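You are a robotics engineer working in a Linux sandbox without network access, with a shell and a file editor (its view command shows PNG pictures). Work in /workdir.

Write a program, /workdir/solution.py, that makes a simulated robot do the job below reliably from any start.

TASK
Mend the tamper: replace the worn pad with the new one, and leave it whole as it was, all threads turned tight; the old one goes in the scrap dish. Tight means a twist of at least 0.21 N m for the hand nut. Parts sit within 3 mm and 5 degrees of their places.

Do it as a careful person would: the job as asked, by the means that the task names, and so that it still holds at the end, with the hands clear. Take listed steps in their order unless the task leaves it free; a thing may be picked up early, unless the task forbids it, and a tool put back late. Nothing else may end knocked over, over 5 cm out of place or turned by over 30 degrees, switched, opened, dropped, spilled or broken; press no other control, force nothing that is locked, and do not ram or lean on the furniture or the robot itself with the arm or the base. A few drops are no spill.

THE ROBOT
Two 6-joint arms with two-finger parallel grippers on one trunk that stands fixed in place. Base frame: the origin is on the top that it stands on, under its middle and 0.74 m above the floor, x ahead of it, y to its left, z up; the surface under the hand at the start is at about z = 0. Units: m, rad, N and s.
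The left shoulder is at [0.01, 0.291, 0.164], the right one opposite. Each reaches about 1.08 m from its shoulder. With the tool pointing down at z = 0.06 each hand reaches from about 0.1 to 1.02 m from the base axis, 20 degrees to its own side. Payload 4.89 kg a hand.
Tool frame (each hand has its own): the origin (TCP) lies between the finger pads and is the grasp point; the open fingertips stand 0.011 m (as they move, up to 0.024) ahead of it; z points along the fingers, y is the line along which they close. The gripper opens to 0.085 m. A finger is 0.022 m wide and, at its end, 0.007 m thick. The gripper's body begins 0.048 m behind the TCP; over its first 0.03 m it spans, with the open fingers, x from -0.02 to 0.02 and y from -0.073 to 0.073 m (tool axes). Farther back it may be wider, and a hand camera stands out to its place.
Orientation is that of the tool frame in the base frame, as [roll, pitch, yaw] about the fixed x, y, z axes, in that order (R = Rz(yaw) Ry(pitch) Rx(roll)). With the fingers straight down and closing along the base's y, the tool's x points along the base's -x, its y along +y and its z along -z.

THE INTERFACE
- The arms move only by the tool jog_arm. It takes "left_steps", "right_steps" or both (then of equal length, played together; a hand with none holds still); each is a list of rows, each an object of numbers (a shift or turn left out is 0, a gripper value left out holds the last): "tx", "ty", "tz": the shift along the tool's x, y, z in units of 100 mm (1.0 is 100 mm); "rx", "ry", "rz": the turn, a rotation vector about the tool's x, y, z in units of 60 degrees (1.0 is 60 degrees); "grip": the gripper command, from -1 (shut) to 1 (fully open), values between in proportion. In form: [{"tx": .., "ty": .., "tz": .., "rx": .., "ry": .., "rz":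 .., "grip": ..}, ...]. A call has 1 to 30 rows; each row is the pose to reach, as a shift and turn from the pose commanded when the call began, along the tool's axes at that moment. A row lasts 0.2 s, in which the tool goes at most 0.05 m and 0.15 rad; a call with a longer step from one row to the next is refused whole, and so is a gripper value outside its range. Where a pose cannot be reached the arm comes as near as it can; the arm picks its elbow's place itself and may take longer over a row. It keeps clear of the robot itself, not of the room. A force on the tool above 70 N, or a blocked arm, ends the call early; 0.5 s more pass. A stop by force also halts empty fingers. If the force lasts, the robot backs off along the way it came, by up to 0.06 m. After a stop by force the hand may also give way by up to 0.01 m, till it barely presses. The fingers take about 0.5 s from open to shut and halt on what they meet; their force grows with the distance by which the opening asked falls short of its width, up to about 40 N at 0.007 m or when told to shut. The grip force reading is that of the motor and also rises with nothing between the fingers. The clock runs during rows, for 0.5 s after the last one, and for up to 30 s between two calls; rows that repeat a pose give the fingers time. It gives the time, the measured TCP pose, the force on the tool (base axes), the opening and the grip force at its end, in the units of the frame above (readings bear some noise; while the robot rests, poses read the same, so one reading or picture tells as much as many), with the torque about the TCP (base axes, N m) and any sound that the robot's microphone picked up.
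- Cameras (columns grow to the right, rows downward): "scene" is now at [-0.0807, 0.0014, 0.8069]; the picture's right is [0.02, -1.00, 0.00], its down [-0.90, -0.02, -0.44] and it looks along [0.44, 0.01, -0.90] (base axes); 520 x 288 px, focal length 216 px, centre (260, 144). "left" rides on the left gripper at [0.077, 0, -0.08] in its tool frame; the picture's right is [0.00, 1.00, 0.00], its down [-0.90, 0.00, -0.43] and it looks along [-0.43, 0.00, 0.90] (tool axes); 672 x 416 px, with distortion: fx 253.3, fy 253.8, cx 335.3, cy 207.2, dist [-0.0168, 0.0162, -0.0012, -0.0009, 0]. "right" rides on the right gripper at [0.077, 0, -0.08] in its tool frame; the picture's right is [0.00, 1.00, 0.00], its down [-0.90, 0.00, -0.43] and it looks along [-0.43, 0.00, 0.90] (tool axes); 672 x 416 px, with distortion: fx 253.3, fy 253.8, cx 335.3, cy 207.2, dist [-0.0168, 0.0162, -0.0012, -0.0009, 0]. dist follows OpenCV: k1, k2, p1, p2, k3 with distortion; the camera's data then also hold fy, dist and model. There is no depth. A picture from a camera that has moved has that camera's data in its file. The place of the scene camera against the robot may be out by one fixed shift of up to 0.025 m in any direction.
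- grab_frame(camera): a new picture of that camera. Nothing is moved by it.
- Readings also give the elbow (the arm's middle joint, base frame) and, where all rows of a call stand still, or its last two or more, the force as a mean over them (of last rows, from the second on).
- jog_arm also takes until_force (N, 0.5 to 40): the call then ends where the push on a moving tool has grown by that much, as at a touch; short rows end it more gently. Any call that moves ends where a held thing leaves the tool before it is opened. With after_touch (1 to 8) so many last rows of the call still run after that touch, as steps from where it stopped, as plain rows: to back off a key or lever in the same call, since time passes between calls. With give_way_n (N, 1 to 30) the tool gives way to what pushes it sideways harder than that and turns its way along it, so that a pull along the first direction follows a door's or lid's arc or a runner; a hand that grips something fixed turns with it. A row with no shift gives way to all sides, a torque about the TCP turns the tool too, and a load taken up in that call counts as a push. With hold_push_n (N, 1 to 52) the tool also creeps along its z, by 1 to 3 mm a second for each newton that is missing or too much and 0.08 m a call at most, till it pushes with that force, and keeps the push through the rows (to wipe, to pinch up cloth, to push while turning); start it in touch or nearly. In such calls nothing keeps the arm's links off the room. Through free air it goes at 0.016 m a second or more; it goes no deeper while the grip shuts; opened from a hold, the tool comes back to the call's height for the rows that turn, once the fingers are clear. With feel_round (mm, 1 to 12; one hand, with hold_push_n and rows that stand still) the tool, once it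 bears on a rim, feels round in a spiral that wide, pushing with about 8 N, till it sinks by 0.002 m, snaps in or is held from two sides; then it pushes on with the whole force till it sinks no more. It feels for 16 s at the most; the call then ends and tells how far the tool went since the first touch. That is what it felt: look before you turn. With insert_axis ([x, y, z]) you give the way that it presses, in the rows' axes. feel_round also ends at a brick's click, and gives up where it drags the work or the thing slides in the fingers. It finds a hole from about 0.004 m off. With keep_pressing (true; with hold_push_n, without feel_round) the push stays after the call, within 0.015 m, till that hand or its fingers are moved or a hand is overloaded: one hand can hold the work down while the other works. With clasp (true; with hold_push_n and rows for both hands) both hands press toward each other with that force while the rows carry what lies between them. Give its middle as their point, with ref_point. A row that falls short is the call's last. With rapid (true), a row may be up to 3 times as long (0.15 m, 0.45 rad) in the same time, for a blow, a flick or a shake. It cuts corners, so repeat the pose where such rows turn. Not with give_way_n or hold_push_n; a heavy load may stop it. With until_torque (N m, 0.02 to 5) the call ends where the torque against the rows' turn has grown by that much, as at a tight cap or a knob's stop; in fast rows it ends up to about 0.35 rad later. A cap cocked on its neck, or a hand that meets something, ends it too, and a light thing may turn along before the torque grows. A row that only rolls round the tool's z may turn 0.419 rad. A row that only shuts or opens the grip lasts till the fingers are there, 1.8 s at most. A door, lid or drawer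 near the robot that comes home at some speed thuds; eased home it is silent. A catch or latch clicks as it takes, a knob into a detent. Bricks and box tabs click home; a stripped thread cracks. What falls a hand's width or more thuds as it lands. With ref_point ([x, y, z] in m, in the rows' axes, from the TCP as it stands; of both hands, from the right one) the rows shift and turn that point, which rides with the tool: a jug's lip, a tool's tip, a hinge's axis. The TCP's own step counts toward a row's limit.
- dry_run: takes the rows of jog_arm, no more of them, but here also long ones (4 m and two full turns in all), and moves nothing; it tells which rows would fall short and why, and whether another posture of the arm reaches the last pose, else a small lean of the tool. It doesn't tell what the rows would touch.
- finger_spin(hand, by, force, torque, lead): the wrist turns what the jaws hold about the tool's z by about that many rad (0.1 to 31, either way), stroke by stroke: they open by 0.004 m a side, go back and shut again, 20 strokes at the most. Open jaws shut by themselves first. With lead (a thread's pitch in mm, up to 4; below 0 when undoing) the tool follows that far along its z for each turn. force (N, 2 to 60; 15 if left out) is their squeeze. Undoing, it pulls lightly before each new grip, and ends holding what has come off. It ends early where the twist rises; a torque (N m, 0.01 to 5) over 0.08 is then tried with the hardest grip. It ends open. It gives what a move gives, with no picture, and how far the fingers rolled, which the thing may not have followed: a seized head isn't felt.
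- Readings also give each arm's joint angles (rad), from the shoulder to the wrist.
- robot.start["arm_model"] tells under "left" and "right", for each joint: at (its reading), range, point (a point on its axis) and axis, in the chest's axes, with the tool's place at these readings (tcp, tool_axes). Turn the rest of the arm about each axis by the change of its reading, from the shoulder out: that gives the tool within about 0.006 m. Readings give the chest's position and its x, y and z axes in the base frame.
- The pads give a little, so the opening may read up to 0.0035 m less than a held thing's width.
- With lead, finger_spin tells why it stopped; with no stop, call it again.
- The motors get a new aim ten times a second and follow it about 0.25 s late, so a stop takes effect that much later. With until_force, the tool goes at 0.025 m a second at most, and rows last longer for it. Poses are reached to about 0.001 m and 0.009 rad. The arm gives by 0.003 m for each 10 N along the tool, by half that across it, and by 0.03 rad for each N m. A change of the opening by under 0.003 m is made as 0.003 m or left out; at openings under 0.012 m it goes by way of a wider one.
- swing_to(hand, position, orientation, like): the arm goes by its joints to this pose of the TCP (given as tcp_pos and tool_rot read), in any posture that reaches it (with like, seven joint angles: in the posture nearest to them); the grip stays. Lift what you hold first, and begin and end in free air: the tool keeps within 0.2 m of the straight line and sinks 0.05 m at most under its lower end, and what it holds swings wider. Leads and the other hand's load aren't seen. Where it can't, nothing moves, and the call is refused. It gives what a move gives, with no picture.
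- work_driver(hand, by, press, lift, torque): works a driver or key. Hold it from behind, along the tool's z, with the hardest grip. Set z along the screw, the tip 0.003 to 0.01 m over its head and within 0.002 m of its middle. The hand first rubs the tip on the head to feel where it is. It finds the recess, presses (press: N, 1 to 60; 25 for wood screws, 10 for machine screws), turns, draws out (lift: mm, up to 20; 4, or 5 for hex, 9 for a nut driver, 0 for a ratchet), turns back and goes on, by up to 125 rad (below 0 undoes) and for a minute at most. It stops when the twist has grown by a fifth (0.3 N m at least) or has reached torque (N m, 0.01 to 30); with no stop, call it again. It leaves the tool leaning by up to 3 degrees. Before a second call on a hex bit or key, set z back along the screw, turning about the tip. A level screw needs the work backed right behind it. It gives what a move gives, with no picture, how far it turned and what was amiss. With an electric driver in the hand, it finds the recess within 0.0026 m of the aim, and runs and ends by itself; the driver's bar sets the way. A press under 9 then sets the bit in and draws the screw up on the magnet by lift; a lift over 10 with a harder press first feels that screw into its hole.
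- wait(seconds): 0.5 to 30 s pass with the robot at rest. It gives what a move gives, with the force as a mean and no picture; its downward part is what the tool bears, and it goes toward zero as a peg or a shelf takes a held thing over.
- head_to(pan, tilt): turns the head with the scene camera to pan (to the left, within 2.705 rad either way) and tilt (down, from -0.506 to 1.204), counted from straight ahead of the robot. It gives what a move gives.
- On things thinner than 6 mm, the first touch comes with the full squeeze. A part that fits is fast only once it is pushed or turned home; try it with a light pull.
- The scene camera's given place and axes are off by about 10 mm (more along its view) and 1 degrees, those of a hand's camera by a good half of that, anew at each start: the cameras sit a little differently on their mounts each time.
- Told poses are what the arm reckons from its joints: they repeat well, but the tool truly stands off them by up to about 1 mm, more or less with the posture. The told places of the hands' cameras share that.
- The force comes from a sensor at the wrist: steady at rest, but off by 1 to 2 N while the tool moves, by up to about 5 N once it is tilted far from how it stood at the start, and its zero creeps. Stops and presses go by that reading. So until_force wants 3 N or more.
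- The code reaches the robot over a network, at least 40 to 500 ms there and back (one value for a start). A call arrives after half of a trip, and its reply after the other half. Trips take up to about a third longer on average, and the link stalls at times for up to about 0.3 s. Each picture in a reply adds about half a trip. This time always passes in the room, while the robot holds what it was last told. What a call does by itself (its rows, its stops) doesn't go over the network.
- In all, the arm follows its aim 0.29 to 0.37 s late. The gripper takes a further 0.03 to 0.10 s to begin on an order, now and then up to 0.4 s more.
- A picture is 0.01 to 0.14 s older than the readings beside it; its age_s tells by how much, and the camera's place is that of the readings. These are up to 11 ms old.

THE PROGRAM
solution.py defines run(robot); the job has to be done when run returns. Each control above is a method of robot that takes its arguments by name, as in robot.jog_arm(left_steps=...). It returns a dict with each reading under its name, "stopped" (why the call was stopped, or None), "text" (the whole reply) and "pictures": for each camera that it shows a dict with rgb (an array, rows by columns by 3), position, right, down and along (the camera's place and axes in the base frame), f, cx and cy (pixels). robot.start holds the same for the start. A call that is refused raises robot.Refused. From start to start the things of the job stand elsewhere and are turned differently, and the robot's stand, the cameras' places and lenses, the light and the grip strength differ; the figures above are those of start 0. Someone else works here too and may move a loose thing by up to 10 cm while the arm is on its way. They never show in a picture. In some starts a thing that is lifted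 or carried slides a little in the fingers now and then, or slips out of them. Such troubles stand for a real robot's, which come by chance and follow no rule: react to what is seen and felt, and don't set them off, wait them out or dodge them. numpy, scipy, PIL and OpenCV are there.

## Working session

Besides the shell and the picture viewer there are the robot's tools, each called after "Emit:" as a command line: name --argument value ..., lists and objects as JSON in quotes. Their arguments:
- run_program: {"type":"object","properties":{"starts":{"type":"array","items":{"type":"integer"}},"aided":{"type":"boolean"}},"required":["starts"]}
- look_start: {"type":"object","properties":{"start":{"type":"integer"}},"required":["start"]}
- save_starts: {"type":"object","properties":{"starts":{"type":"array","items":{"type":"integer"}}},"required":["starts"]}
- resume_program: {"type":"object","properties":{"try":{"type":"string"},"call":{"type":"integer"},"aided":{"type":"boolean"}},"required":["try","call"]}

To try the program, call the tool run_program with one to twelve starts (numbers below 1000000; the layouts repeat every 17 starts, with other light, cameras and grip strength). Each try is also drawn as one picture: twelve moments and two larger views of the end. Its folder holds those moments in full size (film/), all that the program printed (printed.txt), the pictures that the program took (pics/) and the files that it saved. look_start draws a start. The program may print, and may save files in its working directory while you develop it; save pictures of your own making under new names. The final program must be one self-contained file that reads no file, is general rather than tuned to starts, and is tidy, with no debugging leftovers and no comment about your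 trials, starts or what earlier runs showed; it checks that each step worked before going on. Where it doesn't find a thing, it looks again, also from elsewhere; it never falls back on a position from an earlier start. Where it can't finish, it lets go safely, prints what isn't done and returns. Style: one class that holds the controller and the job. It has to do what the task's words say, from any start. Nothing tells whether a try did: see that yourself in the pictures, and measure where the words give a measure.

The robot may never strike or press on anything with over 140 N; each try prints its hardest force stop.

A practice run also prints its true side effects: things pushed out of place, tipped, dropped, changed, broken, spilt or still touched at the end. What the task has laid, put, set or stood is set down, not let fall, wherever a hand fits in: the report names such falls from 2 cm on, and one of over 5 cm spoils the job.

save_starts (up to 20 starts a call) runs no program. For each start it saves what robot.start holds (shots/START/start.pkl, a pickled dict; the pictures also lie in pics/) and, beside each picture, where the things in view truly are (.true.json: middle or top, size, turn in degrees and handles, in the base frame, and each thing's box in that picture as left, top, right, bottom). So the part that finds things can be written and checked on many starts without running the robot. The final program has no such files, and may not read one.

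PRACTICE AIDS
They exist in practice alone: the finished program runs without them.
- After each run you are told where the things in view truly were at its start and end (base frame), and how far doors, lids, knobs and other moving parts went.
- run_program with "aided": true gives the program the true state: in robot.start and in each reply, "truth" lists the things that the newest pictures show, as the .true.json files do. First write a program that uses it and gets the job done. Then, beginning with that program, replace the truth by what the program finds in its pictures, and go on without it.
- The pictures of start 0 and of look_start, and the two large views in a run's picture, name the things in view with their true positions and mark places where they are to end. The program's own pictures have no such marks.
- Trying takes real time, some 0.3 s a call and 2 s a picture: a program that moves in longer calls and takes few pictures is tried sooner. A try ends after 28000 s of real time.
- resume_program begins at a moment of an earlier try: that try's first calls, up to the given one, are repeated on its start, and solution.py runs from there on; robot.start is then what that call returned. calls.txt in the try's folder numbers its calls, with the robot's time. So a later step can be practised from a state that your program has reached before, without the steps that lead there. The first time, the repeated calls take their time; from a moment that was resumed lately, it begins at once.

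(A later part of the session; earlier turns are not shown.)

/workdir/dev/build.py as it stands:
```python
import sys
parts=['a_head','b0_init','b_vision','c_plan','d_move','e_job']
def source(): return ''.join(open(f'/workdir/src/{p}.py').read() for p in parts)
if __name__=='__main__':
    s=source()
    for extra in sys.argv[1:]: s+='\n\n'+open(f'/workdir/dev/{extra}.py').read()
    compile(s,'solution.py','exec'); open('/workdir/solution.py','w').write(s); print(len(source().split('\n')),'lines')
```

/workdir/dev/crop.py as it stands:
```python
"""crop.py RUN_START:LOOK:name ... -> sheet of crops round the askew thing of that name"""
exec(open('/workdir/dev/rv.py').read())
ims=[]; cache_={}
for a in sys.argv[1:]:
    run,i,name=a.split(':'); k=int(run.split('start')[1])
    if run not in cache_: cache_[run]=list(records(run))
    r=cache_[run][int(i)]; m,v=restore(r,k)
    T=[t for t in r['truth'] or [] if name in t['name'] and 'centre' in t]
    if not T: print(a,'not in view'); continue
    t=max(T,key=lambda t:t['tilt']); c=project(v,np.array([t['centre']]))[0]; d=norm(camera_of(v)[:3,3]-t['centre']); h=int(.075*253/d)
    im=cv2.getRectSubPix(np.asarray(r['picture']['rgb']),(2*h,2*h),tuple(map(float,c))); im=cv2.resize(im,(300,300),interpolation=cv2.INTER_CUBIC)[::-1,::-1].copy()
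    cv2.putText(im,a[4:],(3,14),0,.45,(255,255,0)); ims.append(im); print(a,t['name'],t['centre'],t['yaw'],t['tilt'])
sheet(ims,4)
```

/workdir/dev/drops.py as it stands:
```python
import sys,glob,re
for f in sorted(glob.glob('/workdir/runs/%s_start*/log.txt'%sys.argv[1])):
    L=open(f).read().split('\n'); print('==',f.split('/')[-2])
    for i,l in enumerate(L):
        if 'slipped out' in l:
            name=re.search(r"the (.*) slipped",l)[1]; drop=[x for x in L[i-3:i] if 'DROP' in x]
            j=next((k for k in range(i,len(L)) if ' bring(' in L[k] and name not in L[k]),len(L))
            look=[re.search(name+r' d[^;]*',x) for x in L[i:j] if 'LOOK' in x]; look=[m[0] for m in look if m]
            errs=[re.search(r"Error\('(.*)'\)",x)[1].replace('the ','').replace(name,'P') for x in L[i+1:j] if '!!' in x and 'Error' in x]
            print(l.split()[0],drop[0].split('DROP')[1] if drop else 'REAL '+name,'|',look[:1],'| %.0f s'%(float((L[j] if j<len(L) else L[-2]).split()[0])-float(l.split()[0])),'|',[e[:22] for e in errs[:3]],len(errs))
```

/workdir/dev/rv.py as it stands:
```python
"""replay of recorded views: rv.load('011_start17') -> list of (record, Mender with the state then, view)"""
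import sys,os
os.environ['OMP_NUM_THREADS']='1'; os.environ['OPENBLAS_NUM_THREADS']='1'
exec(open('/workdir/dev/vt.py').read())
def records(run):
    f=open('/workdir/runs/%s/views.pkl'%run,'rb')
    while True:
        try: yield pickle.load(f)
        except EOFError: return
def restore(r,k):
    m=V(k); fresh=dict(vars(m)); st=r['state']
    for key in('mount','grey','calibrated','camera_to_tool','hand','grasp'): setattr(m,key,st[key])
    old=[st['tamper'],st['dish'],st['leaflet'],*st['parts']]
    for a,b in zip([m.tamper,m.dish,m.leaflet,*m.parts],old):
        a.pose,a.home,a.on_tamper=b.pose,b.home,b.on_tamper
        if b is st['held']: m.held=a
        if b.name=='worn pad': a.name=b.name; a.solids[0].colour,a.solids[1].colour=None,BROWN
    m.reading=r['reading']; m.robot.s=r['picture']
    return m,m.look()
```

```bash
cd /workdir; python3 dev/build.py; python3 dev/drops.py 016; grep -n -i "force\|blocked" runs/016_start70/raw.txt | grep -v "until_force\|hold_push" | head
```

```text
1259 lines
== 016_start53
509.6  worn pad row 5 of 9 | [] | 700 s | ['fingers did not close ', 'fingers did not close ', 'fingers did not close '] 7
== 016_start57
366.6  hand nut row 3 of 10 | ['hand nut d(53.0 -167.0 0.5) y0.0 t180'] | 59 s | [] 0
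585.4  worn pad row 3 of 11 | ['worn pad d(-1.5 3.1 3.4) y0.0 t81'] | 794 s | ['no way to grip P', 'no way to grip P', 'no way to grip P'] 7
== 016_start59
514.2 REAL spacer | [] | 40 s | [] 0
620.9  worn pad row 2 of 8 | ['worn pad d(-0.5 5.4 2.8) y0.0 t19'] | 88 s | [] 0
739.6  new pad row 5 of 12 | ['new pad d(-34.4 164.4 0.5) y0.0 t0'] | 67 s | [] 0
825.5 REAL guide bar | ['guide bar d(0.4 0.5 0.0) y-0.0 t0'] | 48 s | [] 0
1039.9  hand nut row 18 of 23 | ['hand nut d(72.9 -78.1 3.5) y0.0 t40'] | 398 s | ['stopped in row 9 (righ'] 1
== 016_start60
701.4  worn pad row 2 of 9 | ['worn pad d(-0.2 -0.9 0.3) y0.0 t0'] | 51 s | [] 0
773.9  new pad row 4 of 7 | ['new pad d(68.6 195.6 -41.6) y0.0 t90'] | 1533 s | ['no way to grip P', 'no way to grip P', 'no way to grip P'] 6
2360.1 REAL spacer | ['spacer d(3.0 3.0 0.0) y0.0 t0'] | 572 s | ['no way to grip P', 'no way to grip P', 'no way to grip P'] 7
== 016_start61
571.8  worn pad row 1 of 11 | ['worn pad d(4.5 14.1 -20.7) y0.0 t111'] | 416 s | ['no way to grip P', 'fingers did not close ', 'fingers did not close '] 7
== 016_start62
221.2  hand nut row 7 of 10 | ['hand nut d(-10.3 67.8 6.5) y0.0 t90'] | 2502 s | ['fingers did not close ', 'no way to grip P', 'fingers did not close '] 7
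== 016_start63
349.7  top bar row 0 of 12 | [] | 68 s | [] 0
534.7  worn pad row 1 of 7 | ['worn pad d(52.6 -68.8 -14.5) y0.0 t111'] | 202 s | ['fingers did not close ', 'fingers did not close ', 'fingers did not close '] 7
== 016_start65
467.0  spacer row 8 of 10 | ['spacer d(4.0 6.1 0.0) y0.0 t0'] | 35 s | [] 0
562.0  worn pad row 1 of 8 | ['worn pad d(-20.9 -8.1 -20.0) y0.0 t106'] | 699 s | ['no way to grip P', 'no way to grip P', 'fingers did not close '] 7
== 016_start66
362.5  spacer row 6 of 8 | [] | 82 s | [] 0
463.4  guide bar row 1 of 4 | ['guide bar d(-0.7 -0.7 0.0) y0.5 t180'] | 44 s | [] 0
529.1  worn pad row 4 of 8 | [] | 45 s | [] 0
595.4  new pad row 6 of 9 | [] | 1170 s | ['no way to grip P', 'no way to grip P', 'fingers did not close '] 7
== 016_start68
239.9  hand nut row 4 of 8 | ['hand nut d(6.1 7.0 0.5) y0.0 t0'] | 195 s | ['P slipped out of finge'] 1
382.3  hand nut row 4 of 6 | ['hand nut d(-45.8 8.0 0.5) y0.0 t0'] | 53 s | [] 0
455.1  top bar row 3 of 5 | ['top bar d(16.1 -17.3 -0.0) y3.0 t0'] | 49 s | [] 0
593.5  guide bar row 2 of 8 | ['guide bar d(13.7 14.5 0.0) y5.0 t180'] | 58 s | [] 0
675.3  worn pad row 1 of 8 | ['worn pad d(-3.6 2.3 -12.3) y0.0 t111'] | 467 s | ['no way to grip P', 'fingers did not close ', 'fingers did not close '] 7
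== 016_start69
243.5  hand nut row 3 of 10 | ['hand nut d(57.7 80.6 0.5) y0.0 t0'] | 214 s | ['P touched too early on'] 1
474.9  top bar row 2 of 7 | [] | 250 s | ['no way to grip P', 'no way to grip P', 'no way to grip P'] 7
== 016_start70
211.1  hand nut row 5 of 8 | ['hand nut d(8.5 12.3 0.5) y0.0 t0'] | 214 s | ['P slipped out of finge'] 1
366.7  hand nut row 4 of 10 | ['hand nut d(28.7 23.2 0.5) y0.0 t0'] | 58 s | [] 0
438.0 REAL top bar | [] | 30 s | [] 0
486.0  spacer row 2 of 10 | ['spacer d(13.6 -35.4 0.0) y0.0 t0'] | 172 s | ['fingers met something ', 'fingers met something ', 'fingers met something '] 7
129:129 211.1 jog_arm right 10 {'tx': 0.874, 'ty': -0.388, 'tz': 0.768, 'ry': -0.008}  [0.3553, 0.2634, 0.0869] [-3.136, 0.002, 0.715] [0.1, -0.3, -0.2] [0.03, 0.02, 0.01] 0.0 28.9  time_s: 211.1 | left_tcp_pos: [0.499, 0.1995, 0.7996] | left_tool_rot: [3.138, 1.005, 3.14] | left_wrist_force: [-0.4, 0.1, -0.2] | left_mean force: [-0.5, -0.03, -0.13] | left_ft_torque: [0.13, 0.02, 0.12] | left_finger_gap: 0.0851 | left_finger_force: 0.1 | left_joint angles: [0.326, -0.131, 0.0, 0.974, 1.824, 1.847, 0.178] | left_elbow: [0.005, 0.4308, 0.5849] | right_tcp_pos: [0.3553, 0.2634, 0.0869] | right_tool_r
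209:209 366.7 jog_arm right 12 {'tx': -0.929, 'ty': 0.318, 'tz': 0.77, 'rz': 0.5}  [0.1638, -0.1442, 0.0855] [-3.138, -0.005, -0.185] [-0.2, 0.1, 0.7] [-0.03, -0.01, 0.01] 0.0 28.8  time_s: 366.7 | left_tcp_pos: [0.4983, 0.2003, 0.8006] | left_tool_rot: [3.141, 1.004, 3.138] | left_wrist_force: [-0.4, 0.3, -0.1] | left_mean force: [-0.54, 0.22, -0.23] | left_ft_torque: [0.11, 0.04, 0.09] | left_finger_gap: 0.0479 | left_finger_force: 0.2 | left_joint angles: [0.319, -0.131, 0.0, 0.969, 1.817, 1.834, 0.175] | left_elbow: [0.005, 0.4308, 0.5848] | right_tcp_pos: [0.1638, -0.1442, 0.0855] | right_too
284:284 486.0 jog_arm left 12 {'tx': -0.823, 'ty': 0.307, 'tz': 0.785, 'rx': -0.006, 'ry': 0.01, 'rz': 0.5}  [0.3071, 0.2648, 0.0864] [3.136, -0.004, -2.372] [0.4, -0.4, 0.0] [0.05, 0.02, -0.01] 0.0 29.2  time_s: 486.0 | left_tcp_pos: [0.3071, 0.2648, 0.0864] | left_tool_rot: [3.136, -0.004, -2.372] | left_wrist_force: [0.4, -0.4, 0.0] | left_mean force: [0.58, -0.31, -0.57] | left_ft_torque: [0.05, 0.02, -0.01] | left_finger_gap: 0.0 | left_finger_force: 29.2 | left_joint angles: [0.084, -0.379, 0.0, 2.576, 2.192, 1.571, 0.852] | left_elbow: [-0.0969, 0.4261, 0.5593] | right_tcp_pos: [0.4994, -0.1999, 0.7999] | right_t
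```

```bash
cd /workdir; cat dev/mock.py
```

```text
"""offline mock of the robot: kinematic, with a ray-cast picture. python3 dev/mock.py LAYOUT [seed] [trouble]"""
import sys,pickle,time,copy,os,traceback
os.environ['OMP_NUM_THREADS']='1'; os.environ['OPENBLAS_NUM_THREADS']='1'
sys.path.insert(0,'/workdir/dev')
import build
open('/tmp/sol_%d.py'%os.getpid(),'w').write(build.source())
exec(compile(build.source(),'/tmp/sol_%d.py'%os.getpid(),'exec'))
cv2.setNumThreads(1)
LAY=pickle.load(open('/workdir/dev/layouts.pkl','rb'))
TABLE=np.array([125,125,128.])
PAINT={'tamper':[(35,35,40),(40,80,160),(150,150,155)],'hand nut':[(200,40,40)]*2+[(110,110,115)],'spacer':[(200,165,50)]+[(40,30,10)],
 'pad':[(215,212,205),(100,98,92),(170,168,160)],'worn pad':[(120,80,35),(70,45,20),(130,85,35)],'top bar':[(195,195,200),(110,110,114),(40,40,40)],
 'guide bar':[(215,180,50),(60,55,50)],'scrap dish':[(190,45,40)],'leaflet':[(205,198,180)],'robot':[(35,35,40)]}
PAINT['new pad']=PAINT['pad']
REST={'hand nut':[.77,PI/2,PI],'spacer':[PI/2]}
class Mock:
    class Refused(Exception): pass
    def __init__(s,k,seed=0,trouble=''):
        s.rng=np.random.default_rng(seed*100+k); s.trouble=trouble
        s.start=pickle.load(open('/workdir/shots/%d/start.pkl'%k,'rb'))
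        s.w=w=Mender(s); g=lambda n:[t for t in LAY[k] if t['name']==n]
        tp=lambda t:frame(*t['centre'][:2],yaw=np.radians(t['yaw']))
        w.put(w.tamper,tp(g('setting plate')[0])); w.leaflet.pose=tp(g('tamper leaflet')[0])
        w.new_pad.pose=tp([t for t in g('pad') if t['centre'][2]<.04][0])
        w.dish.pose=tp(g('scrap dish')[0]) if g('scrap dish') else frame(.3,-.25)
        w.pads[2].name='worn pad'; w.new_pad.home=w.pads[2].home
        for n in w.nuts: n.turns=0.
        s.tool={h:w.tool(h) for h in SIDE}; s.gap={h:.085 for h in SIDE}; s.held={h:None for h in SIDE}; s.grasp={}; s.force=0.
        s.mount={h:frame(*s.rng.normal(0,.005,3),*s.rng.normal(0,.007,3)) for h in SIDE}
        s.t=0.; s.calls=0; s.pics=0; s.notes=[]; s.rays={}; s.frames=[]
    def note(s,*a):
        m=' '.join(map(str,a))
        if not s.notes or s.notes[-1]!=m: s.notes.append(m); print('   [mock %.0f]'%s.t,m,flush=True)
    def reply(s,stopped=None):
        r=dict(stopped=stopped,text='',time_s=s.t,pictures={})
        for h in SIDE:
            r[h+'_tcp_pos']=list(np.round(s.tool[h][:3,3],4)); r[h+'_tool_rot']=list(np.round(Rotation.from_matrix(s.tool[h][:3,:3]).as_euler('xyz'),3))
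            if getattr(s.held[h],'turns',9)<6.5: r[h+'_tcp_pos'][2]=round(s.held[h].pose[2,3]+s.z0,4)
            r[h+'_finger_gap']=s.gap[h]; r[h+'_wrist_force']=[0,0,s.force]; r[h+'_ft_torque']=[0,0,-max(.04-getattr(s.held[h],'turns',9),0)*5]; r[h+'_finger_force']=0
        return r
    def reachable(s,h,a,b):
        A=s.w.arm(h,np.array([a,b])); wrist=b[:3,3]-.242*b[:3,2]
        return abs(A.roll[1])<3.054 and abs(A.roll[1]-A.roll[0])<PI and norm((wrist-s.w.shoulder[h])[:2])>.19
    def poses(s,h,rows):
        if not 1<=len(rows)<=30: raise s.Refused('1 to 30 rows')
        out=[]
        for r in rows:
            d=np.eye(4); d[:3,3]=[r.get(k,0)/10 for k in('tx','ty','tz')]; d[:3,:3]=Rotation.from_rotvec([r.get(k,0)*PI/3 for k in('rx','ry','rz')]).as_matrix()
            p=s.tool[h]@d; e=np.round(Rotation.from_matrix(p[:3,:3]).as_euler('xyz')*360/PI)*PI/360
            out.append(frame(*np.round(p[:3,3],3),*e))
        return out
    def dry_run(s,left_steps=None,right_steps=None):
        h='left' if left_steps else 'right'; P=[s.tool[h]]+s.poses(h,left_steps or right_steps); s.t+=.3
        return dict(text='every row is in reach' if all(s.reachable(h,a,b) for a,b in zip(P,P[1:])) else 'row would fall short')
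    def support(s,p):
        """lowest z of the part's origin where it is now"""
        w=s.w; loc=inv(w.tamper.pose)@p.pose
        if p.pose[2,2]<.95: return resting(p,np.arccos(p.pose[2,2]))[2,3] if p.round else 0,None
        homes=[q.home for q in w.parts if q.home is not None and q.name.split()[-1]==p.name.split()[-1] and (q is p or q.on_tamper is None)]
        for hm in homes:
            ends=np.array([[0,0,0.]]) if p.round else np.array([[-.135,0,0],[.135,0,0]])
            off=min(norm((carry(loc,ends*sg)-carry(hm,ends))[:,:2],axis=1).max() for sg in(1,-1))
            if off<.0022: return hm[2,3]+(.008 if 'nut' in p.name else 0),hm
            if off<.012: return (.022 if 'pad' in p.name else STUD_TOP),None
        d=inv(w.dish.pose)@p.pose
        if abs(d[0,3])<.06 and abs(d[1,3])<.045: return .004,None
        return 0.,None
    def release(s,h,slip=False):
        p=s.held[h]; s.held[h]=None
        if getattr(p,'turns',9)<6.5: return
        z,hm=s.support(p); fall=p.pose[2,3]-z
        if fall>.02: s.note('FALL' if not slip else 'slip',p.name,round(fall,3))
        if hm is not None: p.on_tamper=raised(hm,z-hm[2,3]); s.w.put(s.w.tamper,s.w.tamper.pose); return
        if slip:
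            tilt=s.rng.choice(REST.get(p.name,[0])) if s.rng.random()<.4 else 0; O=[t for t in s.w.known() if t is not p]; hd=heading_of(p.pose)
            pts=np.vstack([carry(so.pose,so.corners) for so in p.solids if so.filled]+[np.array([[x,y,0] for x in np.linspace(-1,1,61) for y in(-1,-.5,0,.5,1)])*(p.solids[0].half*[1,1,0] if not p.round else .005)])
            def drop(P):
                z=np.arange(.13,-.002,-.0005); c=carry(P,pts); c=c[None]+z[:,None,None]*UP; ok=(np.minimum(distance(c,O),c[...,2])>-1e-6).all(1); return z[max(np.append(ok,False).argmin()-1,0)]
            for _ in range(200):
                base=frame(*(s.tool[h][:2,3]+s.rng.normal(0,.01+_*.001,2)),yaw=hd+s.rng.normal(0,.1 if not p.round else 3))
                if p.round:
                    P=base@resting(p,tilt); z=drop(P); p.pose=raised(P,0)*1; p.pose[2,3]+=max(z,0)
                    if z<.001 or all(distance(np.array([[base[0,3]+dx,base[1,3]+dy,z-.001]]),O)[0]<0 for dx,dy in((.006,0),(-.006,0),(0,.006),(0,-.006))): break
                else:
                    c=[base@resting(p,t) for t in np.linspace(-.4,.4,17)]; c=[frame(z=max(drop(P),0))@P for P in c]; p.pose=min(c,key=lambda P:P[2,3])
                    if p.pose[2,3]<.065 or _>5: break
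            s.note('lands',np.round(p.pose[:3,3],3),round(p.pose[2,2],2)); return
        if z>.01: s.note('LEFT ON TOP',p.name)
        rest=min([resting(p,t) for t in [0]+REST.get(p.name,[])],key=lambda r:abs(r[2,2]-p.pose[2,2])); hd=heading_of(p.pose) if abs(rest[2,2])>.95 else np.arctan2(p.pose[1,2],p.pose[0,2])
        if rest[2,2]<.95: p.pose=frame(*(p.pose@p.solids[0].pose)[:3,3])
        p.pose=frame(*p.pose[:2,3],z if rest[2,2]>.95 else 0,yaw=hd)@rest
    def grip(s,h,gap):
        p=s.held[h]
        if p is not None:
            if gap>p.width: s.release(h); s.gap[h]=gap
            return
        for p in s.w.parts:
            loc=inv(s.tool[h])@p.pose; c=carry(loc,p.pinch*UP[None])[0]
            if not p.round: c[0]=0 if abs(c[0])<.14 else 1
            if gap<p.width<s.gap[h]+.001 and abs(c[0])<.011 and abs(c[1])<(s.gap[h]-p.width)/2+.002 and -.012<c[2]<.026:
                s.gap[h]=p.width; s.held[h]=p
                if getattr(p,'turns',9)>=6.5: loc=frame(y=-c[1])@loc; p.on_tamper=None
                s.grasp[h]=loc; s.z0=s.tool[h][2,3]-p.pose[2,3]; return
        s.gap[h]=gap
    def jog_arm(s,left_steps=None,right_steps=None,until_force=None,until_torque=None,hold_push_n=None,feel_round=None,insert_axis=None,**kw):
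        h='left' if left_steps else 'right'; rows=left_steps or right_steps; P=s.poses(h,rows); s.calls+=1; s.t+=.8; w=s.w
        prev=np.zeros(6)
        for a,b,r in zip([s.tool[h]]+P,P,rows):
            d=inv(a)@b; rv=Rotation.from_matrix(d[:3,:3]).as_rotvec()
            if norm(d[:3,3])>.0505 or norm(rv)>(.43 if norm(rv[:2])<.02 else .152): raise s.Refused('step too long %.3f %.3f'%(norm(d[:3,3]),norm(rv)))
        if feel_round and s.held[h] is not None:
            p=s.held[h]; s.t+=5; keep=p.pose
            for dx,dy in sorted(product(range(-4,5),repeat=2),key=norm):
                p.pose=frame(dx/1000,dy/1000)@keep
                if s.support(p)[1] is not None: s.tool[h]=frame(dx/1000,dy/1000,-.003)@s.tool[h]; s.note('felt',dx,dy); break
            p.pose=s.tool[h]@s.grasp[h]; return s.reply('felt')
        for b,r in zip(P,rows):
            a=s.tool[h]; s.t+=.2
            if not s.reachable(h,a,b): s.note('FELL SHORT'); break
            if 'grip' in r: s.grip(h,(r['grip']+1)*.0425); s.t+=.5
            p=s.held[h]; s.tool[h]=b; s.force=0.
            if p is not None:
                turn=heading_of(inv(a)@b)
                if 'nut' in p.name and p.turns>=6.5 and turn>.01:
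                    z,hm=s.support(p)
                    if hm is not None and p.pose[2,3]<z+.0015: p.turns=6.499; p.home=hm; s.z0=a[2,3]-z
                if getattr(p,'turns',9)<6.5:
                    p.turns=max(p.turns-turn/2/PI,-.08); p.on_tamper=raised(p.home,max(p.turns,0)*.00125); w.put(w.tamper,w.tamper.pose)
                    s.force=-2750*(b[2,3]-s.z0-p.pose[2,3])
                    if abs(s.force)>25: s.note('NUT FORCE',round(s.force))
                    if p.turns>=6.5: p.on_tamper=None; s.grasp[h]=inv(b)@p.pose
                    if until_force and abs(s.force)>until_force: return s.reply('force')
                    if until_torque and turn>0 and (.04-p.turns)*5>until_torque: return s.reply('torque')
                    continue
                p.pose=b@s.grasp[h]; z,hm=s.support(p)
                if p.pose[2,3]<z-.0012 and a[2,3]>b[2,3]:
                    s.pressed=True
                    s.tool[h]=raised(b,z-.001-p.pose[2,3]); p.pose=s.tool[h]@s.grasp[h]; s.force=5.
                    if not until_force: s.note('PRESSED',p.name)
                    return s.reply('force')
                if p.pose[2,3]>z+.01 and not np.allclose(a,b):
                    if 's' in s.trouble and s.rng.random()<.004: s.release(h,True); s.gap[h]=0.; p=None
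                    elif 'l' in s.trouble and s.rng.random()<.004:
                        s.grasp[h]=frame(z=PINCH)@frame(s.rng.normal(0,.003),0,abs(s.rng.normal(0,.003)),pitch=s.rng.normal(0,.06))@frame(z=-PINCH)@s.grasp[h]; s.note('slide',p.name)
            elif 'm' in s.trouble and s.rng.random()<.01 and b[2,3]>.18:
                q=min([q for q in w.parts+[w.dish] if q.on_tamper is None and q.name!='worn pad'],key=lambda q:norm(q.pose[:2,3]-b[:2,3])); keep=q.pose
                if q is not w.dish or w.pads[2].on_tamper is not None:
                  for _ in range(50):
                    an=s.rng.random()*7; q.pose=frame(*(s.rng.uniform(.03,.1)*np.array([np.cos(an),np.sin(an)])))@keep@frame(yaw=s.rng.normal(0,.2)*(keep[2,2]>.95)); bl=load_balls(q)
                    if (distance(carry(q.pose,bl[:,:3]),[t for t in w.known() if t is not q])-bl[:,3]).min()>.01: s.note('moved',q.name,np.round(q.pose[:2,3]-keep[:2,3],3)); break
                  else: q.pose=keep
            B=gripper_balls(s.gap[h]); C=carry(b,B[:,:3]); R=B[:,3]; A=w.arm(h,b[None])
            for t in w.known():
                if t is p: continue
                d=(distance(C,[t])-R).min()
                if t is not w.body: d=min(d,(distance(A.centres[0],[t])-A.radii).min())
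                if p is not None and (t.on_tamper is None and t not in(w.tamper,w.dish) or norm((inv(w.tamper.pose)@p.pose)[1,3])>.004 and t is not w.dish):
                    L=load_balls(p); d=min(d,(distance(carry(p.pose,L[:,:3]),[t])-L[:,3]).min())
                if d<-.003:
                    s.note('HIT',t.name)
                    if until_force: return s.reply('force')
        return s.reply()
    def grab_frame(s,camera):
        h=camera; pic=dict(s.start['pictures'][h]); told=s.tool[h]@inv(s.w.camera_to_tool[h]); s.t+=.4; s.pics+=1
        pic.update(position=told[:3,3],right=told[:3,0],down=told[:3,1],along=told[:3,2])
        cam=told@s.mount[h]; H,W=pic['rgb'].shape[:2]; K=np.array([[pic['f'],0,pic['cx']],[0,pic['fy'],pic['cy']],[0,0,1]]); S=2
        if h not in s.rays:
            u=(np.stack(np.meshgrid(np.arange(W*S),np.arange(H*S)),-1)+.5)/S-.5
            s.rays[h]=np.dstack([cv2.undistortPoints(u.reshape(-1,1,2),K,np.array(pic['dist'],float)).reshape(H*S,W*S,2),np.ones((H*S,W*S))]).astype(np.float32)
        D=s.rays[h]@cam[:3,:3].T.astype(np.float32); o=cam[:3,3]
        with np.errstate(all='ignore'):
            zb=np.where(D[...,2]<-1e-3,-o[2]/D[...,2],9).astype(np.float32); im=np.empty(D.shape,np.float32); im[:]=TABLE
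            im[(o[1]+zb*D[...,1]<-.55)|(o[0]+zb*D[...,0]>.85)]=(170,120,60)
            view=Record(told=told,mount=s.mount[h],dist=pic['dist'],focal=(pic['f'],pic['fy']),centre=(pic['cx'],pic['cy']))
            g=s.gap[h]; tip=.024-.013*(g/.085)**2.2
            F=Record(name='robot',pose=s.tool[h],solids=[box(.021,.007,tip-.04,tip,at=frame(y=sd*(g/2+.0035))) for sd in(-1,1)]+[box(.022,.02,tip-.08,tip-.036,at=frame(y=sd*(g/2+.016))) for sd in(-1,1)])
            for t in s.w.known()+[F]:
                for i,so in enumerate(t.solids):
                    col=PAINT[t.name][min(i,len(PAINT[t.name])-1)]
                    if t.name=='scrap dish' and i==0: continue
                    T=t.pose@so.pose; px=project(view,carry(T,so.corners))*S
                    if np.isnan(px).all(): continue
                    x0,y0,x1,y1=(0,0,W*S,H*S) if np.isnan(px).any() else (*(px.min(0)-8).clip(0,9999).astype(int),*(px.max(0)+8).clip(0,9999).astype(int))
                    d=D[y0:y1,x0:x1]@T[:3,:3].astype(np.float32)
                    if d.size==0: continue
                    q=(T[:3,:3].T@(o-T[:3,3])).astype(np.float32); hf=(so.half+[0,0,1e-4 if so.half[2]==0 else 3e-5 if so.half[2]<1e-4 else 0]).astype(np.float32)
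                    t1,t2=(-hf-q)/d,(hf-q)/d; lo,hi=np.minimum(t1,t2),np.maximum(t1,t2)
                    if so.round:
                        a=d[...,0]**2+d[...,1]**2; b=d[...,0]*q[0]+d[...,1]*q[1]; r=np.sqrt(b*b-a*(q[0]**2+q[1]**2-hf[0]**2))
                        n,f=np.maximum((-b-r)/a,lo[...,2]),np.minimum((-b+r)/a,hi[...,2])
                    else: n,f=np.maximum(np.maximum(lo[...,0],lo[...,1]),lo[...,2]),np.minimum(np.minimum(hi[...,0],hi[...,1]),hi[...,2])
                    m=(n<=f)&(n>0)&(n<zb[y0:y1,x0:x1]); zb[y0:y1,x0:x1][m]=n[m]; im[y0:y1,x0:x1][m]=col
        im=cv2.GaussianBlur(cv2.resize(im,(W,H),interpolation=cv2.INTER_AREA),(3,3),.6)
        pic['rgb']=(im+s.rng.normal(0,1.5,im.shape)).clip(0,255).astype(np.uint8); s.frames=s.frames[-5:]+[pic['rgb']]
        r=s.reply(); r['pictures']={h:pic}; return r
    def verdict(s):
        w=s.w; bad=[p.name for p in w.parts if p.name!='worn pad' and p.on_tamper is None]+['loose nut' for n in w.nuts if n.turns>0]
        if norm((inv(w.dish.pose)@w.pads[2].pose)[:2,3])>.06: bad.append('worn not in dish')
        return bad+[n for n in s.notes if n[:2].isupper()]
if __name__=='__main__':
    exec(open('/workdir/dev/trace.py').read())
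    for k in sys.argv[1].split(','):
        t0=time.time(); m=Mock(int(k),int(sys.argv[2]) if len(sys.argv)>2 else 0,sys.argv[3] if len(sys.argv)>3 else '')
        log=open('/tmp/mock_%s.log'%k,'w'); M=traced(m,log)
        try: M.mend()
        except Exception: traceback.print_exc(limit=-4)
        print('LAYOUT',k,m.verdict() or 'OK','sim %.0f s, %d calls, %d pics, real %.0f s'%(m.t,m.calls,m.pics,time.time()-t0),'setbacks',M.setbacks,flush=True)
        from PIL import Image
        Image.fromarray(np.vstack([np.hstack(m.frames[:2]),np.hstack(m.frames[2:4]),np.hstack(m.frames[4:6])])[::-1,::-1]).save('/workdir/v/mock.png')
```

```bash
cd /workdir; grep -n "!!" runs/016_start59/log.txt | cut -c1-300; awk '$1>=1039' runs/016_start59/log.txt | head -120 | cut -c1-200
```

```text
349: 514.2    !! rise(0.0721, 0.01, until_force=15) RuntimeError('the spacer slipped out of the fingers')
432: 620.9     !! approach(<generator object Mender) RuntimeError('the worn pad slipped out of the fingers')
511: 739.6     !! approach(<generator object Mender) RuntimeError('the new pad slipped out of the fingers')
582: 825.5    !! rise(0.06, 0.01, until_force=15) RuntimeError('the guide bar slipped out of the fingers')
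759:1039.9     !! approach(<generator object Mender) RuntimeError('the hand nut slipped out of the fingers')
808:1107.4     !! roll(3.23, 0.0006426, 0.41) RuntimeError('stopped in row 9 (right hand): the held thing left the tool; the commanded pose is now the measured one')
1039.9     !! approach(<generator object Mender) RuntimeError('the hand nut slipped out of the fingers')
1039.9 recover()
1041.4  set_gap(0.04) -> None right <0.1297 0.0161 0.2080 h178.7 t0.5> F [-1.1, -0.5, -0.2] T -0.01 g 0.04
1042.8  rise(0, 0.01, until_force=30) -> False right <0.1297 0.0161 0.2080 h178.7 t0.5> F [-1.0, -0.7, -0.2] T -0.01 g 0.04
1042.8 CALL 523
1042.8 bring(hand nut, tamper)
1042.8  reach_for(hand nut, tamper)
1042.8   approach(<generator object Mender)
1042.8   .. -> None right <0.1297 0.0161 0.2080 h178.7 t0.5> F [-1.0, -0.7, -0.2] T -0.01 g 0.04
1042.8   find(hand nut)
1042.8    approach(<generator object Mender)
1042.8     in_reach([3]) -> True
1044.9    .. -> [<0.0943 -0.0559 0.2600 h-180.0 t0.0>] right <0.0946 -0.0561 0.2602 h180.0 t0.3> F [-0.8, 0.1, -0.5] T -0.02 g 0.04
1044.9    LOOK 84 call 526 hand nut d(72.9 -78.1 3.5) y0.0 t40; worn pad d(-5.7 1.8 0.5) y0.0 t0
1044.9    approach(<generator object Mender)
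1044.9     in_reach([5]) -> True
1048.2    .. -> [<0.1640 0.0881 0.2600 h-180.0 t0.0>] right <0.1628 0.0882 0.2593 h-179.5 t0.5> F [-1.2, -0.7, 0.0] T -0.01 g 0.04
1048.2    LOOK 85 call 529 hand nut d(72.9 -78.1 3.5) y0.0 t40; worn pad d(-5.7 1.8 0.5) y0.0 t0
1048.2    recognise(hand nut, [view view]) -> True <0.2020 -0.0601 0.0000 h-0.0 t0.0>
1048.2   find(hand nut) -> None <0.2020 -0.0601 0.0000 h-0.0 t0.0>
1048.2   approach(<generator object Mender)
1048.2    in_reach([12]) -> True
1057.7   .. -> [<0.2020 -0.0601 0.2400 h107.0 t0.0> <0.2020 -0.0601 0.0260 h107.0 t0.0>] right <0.2010 -0.0601 0.2393 h107.1 t0.5> F [-1.2, 0.3, -0.2] T -0.01 g 0.04
1059.1   set_gap(0.048) -> None right <0.2009 -0.0600 0.2392 h107.0 t0.5> F [-0.9, 0.3, -0.4] T -0.01 g 0.0481
1059.1   LOOK 86 call 533 hand nut d(0.0 -1.9 3.5) y0.0 t40; worn pad d(-5.7 1.8 0.5) y0.0 t0
1059.1   refine(hand nut, [view]) -> 0.4799 <0.2024 -0.0577 0.0000 h-0.0 t0.0>
1061.7   move(<0.2024 -0.0577 0.0860 h107.0 t0.0>) -> False right <0.2030 -0.0582 0.0866 h107.0 t0.3> F [-1.1, -0.6, -0.3] T 0.01 g 0.0481
1061.7   LOOK 87 call 535 hand nut d(-0.4 -4.3 3.5) y0.0 t40; worn pad d(-5.7 1.8 0.5) y0.0 t0; leaflet d(-2.7 -2.4 0.0) y0.3 t0
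1061.7   refine(hand nut, [view view], 0.002) -> 0.4408 <0.2020 -0.0572 0.0000 h-0.0 t0.0>
1065.0   settle(<0.2020 -0.0572 0.0860 h107.0 t0.0>) -> None right <0.2017 -0.0576 0.0857 h107.0 t0.2> F [-0.8, -0.3, -0.5] T 0.0 g 0.0481
1068.7   rise(-0.0597, 0.01, until_force=8) -> False right <0.2015 -0.0575 0.0252 h107.0 t0.3> F [-1.2, -0.5, 0.0] T -0.01 g 0.0481
1070.7  set_gap(0) -> None right <0.2015 -0.0575 0.0254 h107.0 t0.3> F [-1.3, -0.1, -0.2] T -0.01 g 0.0308
1070.7  lift(hand nut)
1074.3   rise(0.06, 0.01, until_force=15) -> False right <0.2012 -0.0575 0.0856 h107.0 t0.3> F [-1.0, -0.4, -1.0] T -0.02 g 0.0308
1074.3  put_on()
1074.3   carry_to(tamper)
1074.3    approach(<generator object Mender)
1074.3     in_reach([17]) -> True
1079.0    .. -> [3] right <0.1327 0.0512 0.2394 h-146.3 t0.4> F [-1.3, -0.5, -1.2] T -0.01 g 0.0308
1079.0    LOOK 88 call 543 *hand nut d(5.4 2.2 3.5) y0.0 t40; worn pad d(-5.7 1.8 0.5) y0.0 t0
1079.0    refine(tamper, [view]) -> 0.8824 <0.2613 0.0895 -0.0000 h-163.1 t0.0>
1081.2    move(<0.1322 0.0502 0.1620 h-146.1 t0.0>) -> False right <0.1339 0.0498 0.1623 h-145.8 t0.5> F [-1.2, -0.3, -0.2] T -0.01 g 0.0308
1081.2    LOOK 89 call 545 *hand nut d(5.3 2.6 2.7) y0.0 t41; worn pad d(-5.7 1.8 0.5) y0.0 t0
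1081.2    refine(tamper, [view view], 0.002) -> 0.8603 <0.2614 0.0895 0.0000 h-163.0 t0.0>
1086.1   settle(<0.1324 0.0501 0.1620 h-146.0 t0.0>) -> None right <0.1311 0.0511 0.1619 h-145.8 t0.2> F [-1.2, -0.3, -0.3] T -0.01 g 0.0308
1086.1   screw_on(hand nut, <0.1324 0.0501 0.1272 h-146.0 t0.0>)
1086.1    press_home(0.1345)
1089.5     rise(-0.0344, 0.002, until_force=5) -> True right <0.1317 0.0506 0.1437 h-145.8 t0.2> F [-0.7, -0.1, 0.9] T 0.0 g 0.0308
1104.2     rise(-0.008102, 0.002, until_force=5) -> True right <0.1408 0.0498 0.1356 h-146.2 t0.5> F [-1.4, 0.1, 0.6] T -0.01 g 0.0292
1107.4     !! roll(3.23, 0.0006426, 0.41) RuntimeError('stopped in row 9 (right hand): the held thing left the tool; the commanded pose is now the measured one')
1107.4 recover()
1107.4  lift(hand nut)
1109.6   rise(0.0254, 0.01, until_force=15) -> False right <0.1379 0.0453 0.1623 h28.9 t1.0> F [-0.8, 0.0, -1.1] T -0.02 g 0.0297
1109.6  lay_down()
1109.6   carry_to(None)
1109.6    approach(<generator object Mender)
1109.6     in_reach([17]) -> True
1114.4    .. -> [<0.1159 -0.1201 0.0852 h28.9 t0.0> <0.1159 -0.1201 0.0252 h28.9 t0.0>] right <0.1159 -0.1199 0.0854 h28.9 t0.1> F [-0.8, -0.3, 0.1] T 0.0 g 0.0297
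1121.1   rise(-0.055, 0.002, until_force=5) -> False right <0.1160 -0.1196 0.0301 h28.9 t0.1> F [-1.0, -0.2, -0.1] T 0.01 g 0.0297
1123.1   rise(-0.0449, 0.002, until_force=5) -> True right <0.1163 -0.1196 0.0236 h28.9 t0.1> F [-1.0, 0.0, 0.9] T 0.0 g 0.0297
1124.5   set_gap(0.048) -> None right <0.1163 -0.1196 0.0235 h28.9 t0.1> F [-1.0, -0.4, 0.3] T 0.01 g 0.0481
1126.1   rise(0.06) -> False right <0.1161 -0.1195 0.0831 h28.9 t0.1> F [-1.5, -0.2, -0.5] T -0.03 g 0.0481
1126.1 CALL 559
1126.1 bring(hand nut, tamper)
1126.1  reach_for(hand nut, tamper)
1126.1   approach(<generator object Mender)
1126.1    in_reach([5]) -> True
1128.5   .. -> [<0.1160 -0.1200 0.2400 h47.0 t0.0> <0.1160 -0.1200 0.0260 h47.0 t0.0>] right <0.1156 -0.1198 0.2409 h46.9 t0.2> F [-1.1, -0.5, -0.2] T -0.01 g 0.0481
1129.8   set_gap(0.048) -> None right <0.1157 -0.1197 0.2409 h46.9 t0.2> F [-1.0, -0.6, -0.5] T -0.01 g 0.0481
1129.8   LOOK 90 call 563 hand nut d(-5.0 -4.0 0.5) y0.0 t0; worn pad d(-5.7 1.8 0.5) y0.0 t0
1129.8   refine(hand nut, [view]) -> 0.7932 <0.1113 -0.1235 -0.0000 h-78.1 t0.0>
1132.4   move(<0.1113 -0.1235 0.0860 h47.0 t0.0>) -> False right <0.1117 -0.1237 0.0857 h46.9 t0.1> F [-0.9, -0.4, 0.0] T 0.0 g 0.0481
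1132.4   LOOK 91 call 565 worn pad d(-5.7 1.8 0.5) y0.0 t0
1132.4   refine(hand nut, [view view], 0.002) -> 0.8816 <0.1108 -0.1235 -0.0000 h-78.1 t0.0>
1137.3   settle(<0.1108 -0.1235 0.0860 h47.0 t0.0>) -> None right <0.1108 -0.1241 0.0856 h46.9 t0.1> F [-1.2, 0.1, 0.1] T -0.01 g 0.0481
1140.9   rise(-0.0596, 0.01, until_force=8) -> False right <0.1109 -0.1237 0.0256 h46.9 t0.1> F [-1.0, -0.2, 0.3] T 0.0 g 0.0481
1142.3  set_gap(0) -> None right <0.1108 -0.1237 0.0258 h46.9 t0.1> F [-0.7, -0.2, 0.6] T -0.01 g 0.0299
1142.3  lift(hand nut)
1146.0   rise(0.06, 0.01, until_force=15) -> False right <0.1107 -0.1237 0.0856 h46.9 t0.1> F [-1.1, -0.2, -0.7] T -0.01 g 0.0299
1146.0  put_on()
1146.0   carry_to(tamper)
1146.0    approach(<generator object Mender)
1146.0     in_reach([28]) -> True
1153.9    .. -> [3] right <0.1320 0.0496 0.2396 h-128.3 t0.2> F [-1.3, -0.7, -0.7] T -0.02 g 0.0299
1153.9    LOOK 92 call 575 *hand nut d(0.9 -0.4 -0.3) y0.0 t0; worn pad d(-5.7 1.8 0.5) y0.0 t0
1153.9    refine(tamper, [view]) -> 0.8667 <0.2609 0.0902 0.0000 h-163.2 t0.0>
1156.1    move(<0.1317 0.0512 0.1620 h-128.1 t0.0>) -> False right <0.1320 0.0521 0.1613 h-127.5 t0.2> F [-1.1, -0.7, -0.2] T 0.0 g 0.0299
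1156.1    LOOK 93 call 577 *hand nut d(0.8 0.5 -0.2) y0.0 t0; worn pad d(-5.7 1.8 0.5) y0.0 t0
1156.1    refine(tamper, [view view], 0.002) -> 0.9231 <0.2609 0.0901 0.0000 h-163.2 t0.0>
1161.0   settle(<0.1318 0.0510 0.1620 h-128.1 t0.0>) -> None right <0.1324 0.0510 0.1622 h-128.0 t0.2> F [-1.4, -0.4, -0.5] T 0.0 g 0.0299
1161.0   screw_on(hand nut, <0.1318 0.0510 0.1276 h-128.1 t0.0>)
1161.0    press_home(0.1349)
1165.1     rise(-0.0343, 0.002, until_force=5) -> True right <0.1328 0.0509 0.1352 h-128.0 t0.2> F [-0.7, -0.8, 0.6] T 0.01 g 0.0299
1168.2    roll(3.42, 0.0006804, 0.41) -> False right <0.1322 0.0504 0.1345 h35.8 t0.1> F [0.4, -3.7, 0.8] T 0.03 g 0.0299
1169.7    holds_fast() -> True right <0.1322 0.0504 0.1345 h35.7 t0.1> F [1.7, -1.3, -6.9] T -0.01 g 0.0299
1171.5    set_gap(0.04) -> None right <0.1322 0.0504 0.1344 h35.6 t0.1> F [-1.1, -0.2, 0.1] T 0.01 g 0.0405
1174.5    roll(-3.427, -0.001) -> False right <0.1316 0.0512 0.1382 h-127.8 t0.1> F [-1.2, -0.4, -0.2] T -0.01 g 0.0405
1175.8    set_gap(0) -> None right <0.1326 0.0508 0.1385 h-127.8 t0.2> F [-0.4, -3.4, 0.3] T -0.02 g 0.0288
1178.9    roll(3.42, 0.0006804, 0.41, until_torque=0.22) -> False right <0.1325 0.0505 0.1380 h36.5 t0.2> F [-0.2, -3.5, -0.1] T 0.02 g 0.0288
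1180.7    set_gap(0.04) -> None right <0.1325 0.0505 0.1380 h36.5 t0.2> F [-1.5, -0.2, -0.2] T -0.01 g 0.04
1183.7    roll(-3.41, 0.003) -> False right <0.1324 0.0513 0.1346 h-128.0 t0.2> F [-1.0, -0.2, 0.2] T 0.0 g 0.04
1185.2    set_gap(0) -> None right <0.1329 0.0509 0.1347 h-128.2 t0.2> F [0.7, -2.0, 0.6] T -0.03 g 0.0299
1188.2    roll(3.42, 0.0006804, 0.41, until_torque=0.22) -> False right <0.1324 0.0504 0.1341 h35.9 t0.1> F [0.6, -4.6, 0.6] T 0.03 g 0.0299
1190.0    set_gap(0.04) -> None right <0.1324 0.0504 0.1341 h35.9 t0.1> F [-0.9, -0.4, -0.1] T 0.0 g 0.0405
1193.0    roll(-3.421, 0) -> False right <0.1318 0.0513 0.1345 h-128.1 t0.2> F [-1.2, -0.6, 0.0] T 0.0 g 0.0405
1194.5    set_gap(0) -> None right <0.1327 0.0509 0.1348 h-128.2 t0.4> F [1.3, -2.5, 0.7] T -0.01 g 0.0292
1197.5    roll(3.42, 0.0006804, 0.41, until_torque=0.22) -> False right <0.1325 0.0506 0.1343 h36.1 t0.1> F [0.2, -4.5, 2.9] T 0.02 g 0.0292
1199.3    set_gap(0.04) -> None right <0.1325 0.0506 0.1343 h36.1 t0.1> F [-1.2, -0.6, 0.2] T 0.0 g 0.04
1202.3    roll(-3.418, 0.001) -> False right <0.1320 0.0516 0.1321 h-128.3 t0.1> F [-0.8, -0.5, 0.0] T 0.01 g 0.04
1203.7    set_gap(0) -> None right <0.1327 0.0510 0.1324 h-128.4 t0.3> F [1.0, -2.6, 0.7] T -0.02 g 0.0299
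1206.7    roll(3.42, 0.0006804, 0.41, until_torque=0.22) -> False right <0.1322 0.0503 0.1316 h35.6 t0.0> F [0.7, -3.8, 1.1] T 0.02 g 0.0299
1208.2    set_gap(0.04) -> None right <0.1325 0.0515 0.1317 h35.6 t0.0> F [-1.5, -0.8, 0.2] T 0.0 g 0.0405
1211.3    roll(-3.427, -0.001) -> False right <0.1324 0.0516 0.1324 h-127.9 t0.3> F [-1.1, -0.9, -0.3] T -0.02 g 0.0405
1213.1    set_gap(0) -> None right <0.1327 0.0514 0.1326 h-128.0 t0.2> F [1.8, 1.2, 0.0] T 0.01 g 0.0292
1216.1    roll(3.42, 0.0006804, 0.41, until_torque=0.22) -> False right <0.1323 0.0503 0.1319 h36.3 t0.2> F [-2.5, -6.4, 1.7] T 0.02 g 0.0292
1218.0    set_gap(0.04) -> None right <0.1323 0.0503 0.1319 h36.2 t0.2> F [-1.0, -0.6, 0.2] T -0.01 g 0.04
1221.0    roll(-3.415, -0) -> False right <0.1320 0.0516 0.1317 h-128.2 t0.1> F [-1.1, -0.4, -0.2] T 0.0 g 0.04
1222.5    set_gap(0) -> None right <0.1330 0.0510 0.1321 h-128.4 t0.1> F [1.4, -1.9, 0.6] T -0.03 g 0.0299
1225.5    roll(3.42, 0.0006804, 0.41, until_torque=0.22) -> False right <0.1321 0.0503 0.1313 h35.9 t0.1> F [0.6, -3.7, 0.8] T 0.02 g 0.0299
1226.9    set_gap(0.04) -> None right <0.1316 0.0512 0.1313 h35.9 t0.1> F [-0.5, -0.4, 0.2] T 0.0 g 0.0405
```

```bash
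cd /workdir; awk '$1>=484' runs/016_start70/log.txt | head -60 | cut -c1-200; python3 dev/crop.py 016_start53:41:pad 016_start53:45:pad 016_start61:45:pad 016_start63:47:pad 016_start65:59:pad 016_start68:63:pad 016_start57:58:pad 016_start60:54:pad 016_start60:55:pad 016_start60:59:pad 016_start62:29:nut 016_start62:30:nut
```

```text
 486.0     !! approach(<generator object Mender) RuntimeError('the spacer slipped out of the fingers')
 486.0 recover()
 487.1  set_gap(0.04) -> None left <0.3070 0.2648 0.0863 h44.1 t0.4> F [0.2, -0.5, 0.2] T -0.02 g 0.0399
 491.4  rise(0.0837, 0.01, until_force=30) -> False left <0.3071 0.2657 0.1703 h44.1 t0.3> F [-0.8, 0.0, -0.6] T -0.02 g 0.0399
 491.4 CALL 286
 491.4 bring(spacer, None)
 491.4  reach_for(spacer, None)
 491.4   approach(<generator object Mender)
 491.4    in_reach([3]) -> True
 492.8   .. -> [<0.3064 0.2644 0.2400 h44.2 t0.0> <0.3064 0.2644 0.0277 h44.2 t0.0>] left <0.3067 0.2646 0.2403 h44.1 t0.3> F [-0.7, 0.5, -0.8] T -0.02 g 0.0399
 493.7   set_gap(0.04) -> None left <0.3068 0.2646 0.2402 h44.1 t0.4> F [-0.8, 0.3, -0.8] T -0.01 g 0.0399
 493.7   LOOK 46 call 290 spacer d(13.6 -35.4 0.0) y0.0 t0
 493.7   refine(spacer, [view]) -> 0 <0.3064 0.2644 0.0000 h-135.9 t0.0>
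 493.7   find(spacer, [])
 493.7    approach(<generator object Mender)
 493.7     in_reach([3]) -> True
 495.4    .. -> [<0.3621 0.2069 0.2600 h60.0 t0.0>] left <0.3623 0.2066 0.2604 h60.1 t0.7> F [-0.4, 0.3, -0.9] T 0.0 g 0.0399
 495.4    LOOK 47 call 293 spacer d(13.6 -35.4 0.0) y0.0 t0
 495.4    approach(<generator object Mender)
 495.4     park()
 499.2     in_reach([20]) -> True
 504.2    .. -> [<0.2508 0.3218 0.2600 h90.0 t0.0>] right <0.2502 0.3219 0.2592 h90.2 t0.1> F [0.6, -0.5, 0.4] T 0.01 g 0.0479
 504.2    LOOK 48 call 297 spacer d(13.6 -35.4 0.0) y0.0 t0
 504.2    recognise(spacer, [view view]) -> False <0.3064 0.2644 0.0000 h-135.9 t0.0>
 504.2    approach(<generator object Mender)
 504.2     park()
 526.3     in_reach([12]) -> True
 529.6    .. -> [<0.4200 0.2000 0.3800 h-0.0 t25.8>] left <0.4218 0.2010 0.3800 h-0.2 t25.8> F [-1.5, 0.5, -0.1] T -0.02 g 0.0399
 529.6    LOOK 49 call 301 spacer d(13.6 -35.4 0.0) y0.0 t0
 529.6    recognise(spacer, [view view]) -> True <0.3189 0.2292 0.0000 h-0.0 t0.0>
 529.6   find(spacer, []) -> None <0.3189 0.2292 0.0000 h-0.0 t0.0>
 529.6   approach(<generator object Mender)
 529.6    in_reach([17]) -> True
 539.3   .. -> [<0.3189 0.2292 0.2400 h-105.8 t0.0> <0.3189 0.2292 0.0277 h-105.8 t0.0>] left <0.3192 0.2278 0.2399 h-106.0 t0.1> F [-0.3, 0.0, -0.4] T -0.01 g 0.0399
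 540.2   set_gap(0.04) -> None left <0.3195 0.2277 0.2389 h-105.9 t0.1> F [-0.3, -0.1, 0.3] T 0.0 g 0.0399
 540.2   LOOK 50 call 305 
 540.2   refine(spacer, [view]) -> 0.6973 <0.3198 0.2285 0.0000 h-0.0 t0.0>
 542.0   move(<0.3198 0.2285 0.0877 h-105.8 t0.0>) -> False left <0.3194 0.2284 0.0885 h-105.9 t0.1> F [-1.5, 0.8, -0.3] T 0.0 g 0.0399
 542.0   LOOK 51 call 307 
 542.0   refine(spacer, [view view], 0.002) -> 0.7385 <0.3199 0.2283 0.0000 h-0.0 t0.0>
 543.3   settle(<0.3199 0.2283 0.0877 h-105.8 t0.0>) -> None left <0.3204 0.2283 0.0875 h-105.9 t0.1> F [-0.8, 0.3, -1.0] T -0.01 g 0.0399
 546.5   rise(-0.0598, 0.01, until_force=8) -> True left <0.3203 0.2283 0.0346 h-106.1 t0.6> F [-0.1, -0.5, 1.2] T -0.02 g 0.0399
 546.5   !! reach_for(spacer, None) RuntimeError('the fingers met something on their way to the spacer')
 546.5 recover()
 547.4  set_gap(0.04) -> None left <0.3202 0.2283 0.0347 h-106.1 t0.5> F [-0.2, 0.4, -0.2] T -0.01 g 0.0399
 553.6  rise(0.1353, 0.01, until_force=30) -> False left <0.3198 0.2283 0.1700 h-106.1 t0.4> F [-1.3, 0.2, -1.9] T -0.03 g 0.0399
 553.6 CALL 311
 553.6 bring(spacer, None)
 553.6  reach_for(spacer, None)
 553.6   approach(<generator object Mender)
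 553.6    in_reach([3]) -> True
 555.1   .. -> [<0.3199 0.2283 0.2400 h-105.8 t0.0> <0.3199 0.2283 0.0277 h-105.8 t0.0>] left <0.3195 0.2283 0.2402 h-106.1 t0.5> F [0.0, 0.2, -1.6] T -0.03 g 0.0399
 556.0   set_gap(0.04) -> None left <0.3196 0.2283 0.2401 h-106.1 t0.5> F [-0.2, 0.1, -1.2] T -0.03 g 0.0399
 556.0   LOOK 52 call 315 
 556.0   refine(spacer, [view]) -> 0.6958 <0.3196 0.2283 0.0000 h-0.0 t0.0>
 557.8   move(<0.3196 0.2283 0.0877 h-105.8 t0.0>) -> False left <0.3188 0.2280 0.0879 h-106.1 t0.2> F [-0.7, 0.2, -0.4] T -0.01 g 0.0399
 557.8   LOOK 53 call 317 
 557.8   refine(spacer, [view view], 0.002) -> 0.7916 <0.3199 0.2281 0.0000 h-0.0 t0.0>
 559.1   settle(<0.3199 0.2281 0.0877 h-105.8 t0.0>) -> None left <0.3198 0.2281 0.0880 h-106.1 t0.2> F [-1.1, 0.4, 0.1] T -0.02 g 0.0399
 562.2   rise(-0.0603, 0.01, until_force=8) -> True left <0.3200 0.2285 0.0349 h-106.3 t0.9> F [-1.3, 0.1, -0.2] T 0.0 g 0.0399
016_start53:41:pad worn pad [0.29, -0.109, 0.016] 138.0 111
016_start53:45:pad worn pad [0.29, -0.109, 0.016] 138.0 111
016_start61:45:pad worn pad [0.315, 0.157, 0.016] -172.0 111
016_start63:47:pad worn pad [0.269, 0.085, 0.016] -59.0 111
016_start65:59:pad worn pad [0.222, 0.027, 0.032] 90.0 106
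016_start68:63:pad worn pad [0.321, -0.044, 0.016] -20.0 111
016_start57:58:pad worn pad [0.302, 0.068, 0.026] -71.0 81
016_start60:54:pad pad [0.299, 0.177, 0.022] -110.0 90
016_start60:55:pad pad [0.299, 0.177, 0.022] -110.0 90
016_start60:59:pad pad [0.299, 0.177, 0.022] -110.0 90
016_start62:29:nut hand nut [0.392, -0.005, 0.015] 148.0 90
016_start62:30:nut hand nut [0.392, -0.005, 0.015] 148.0 90
```

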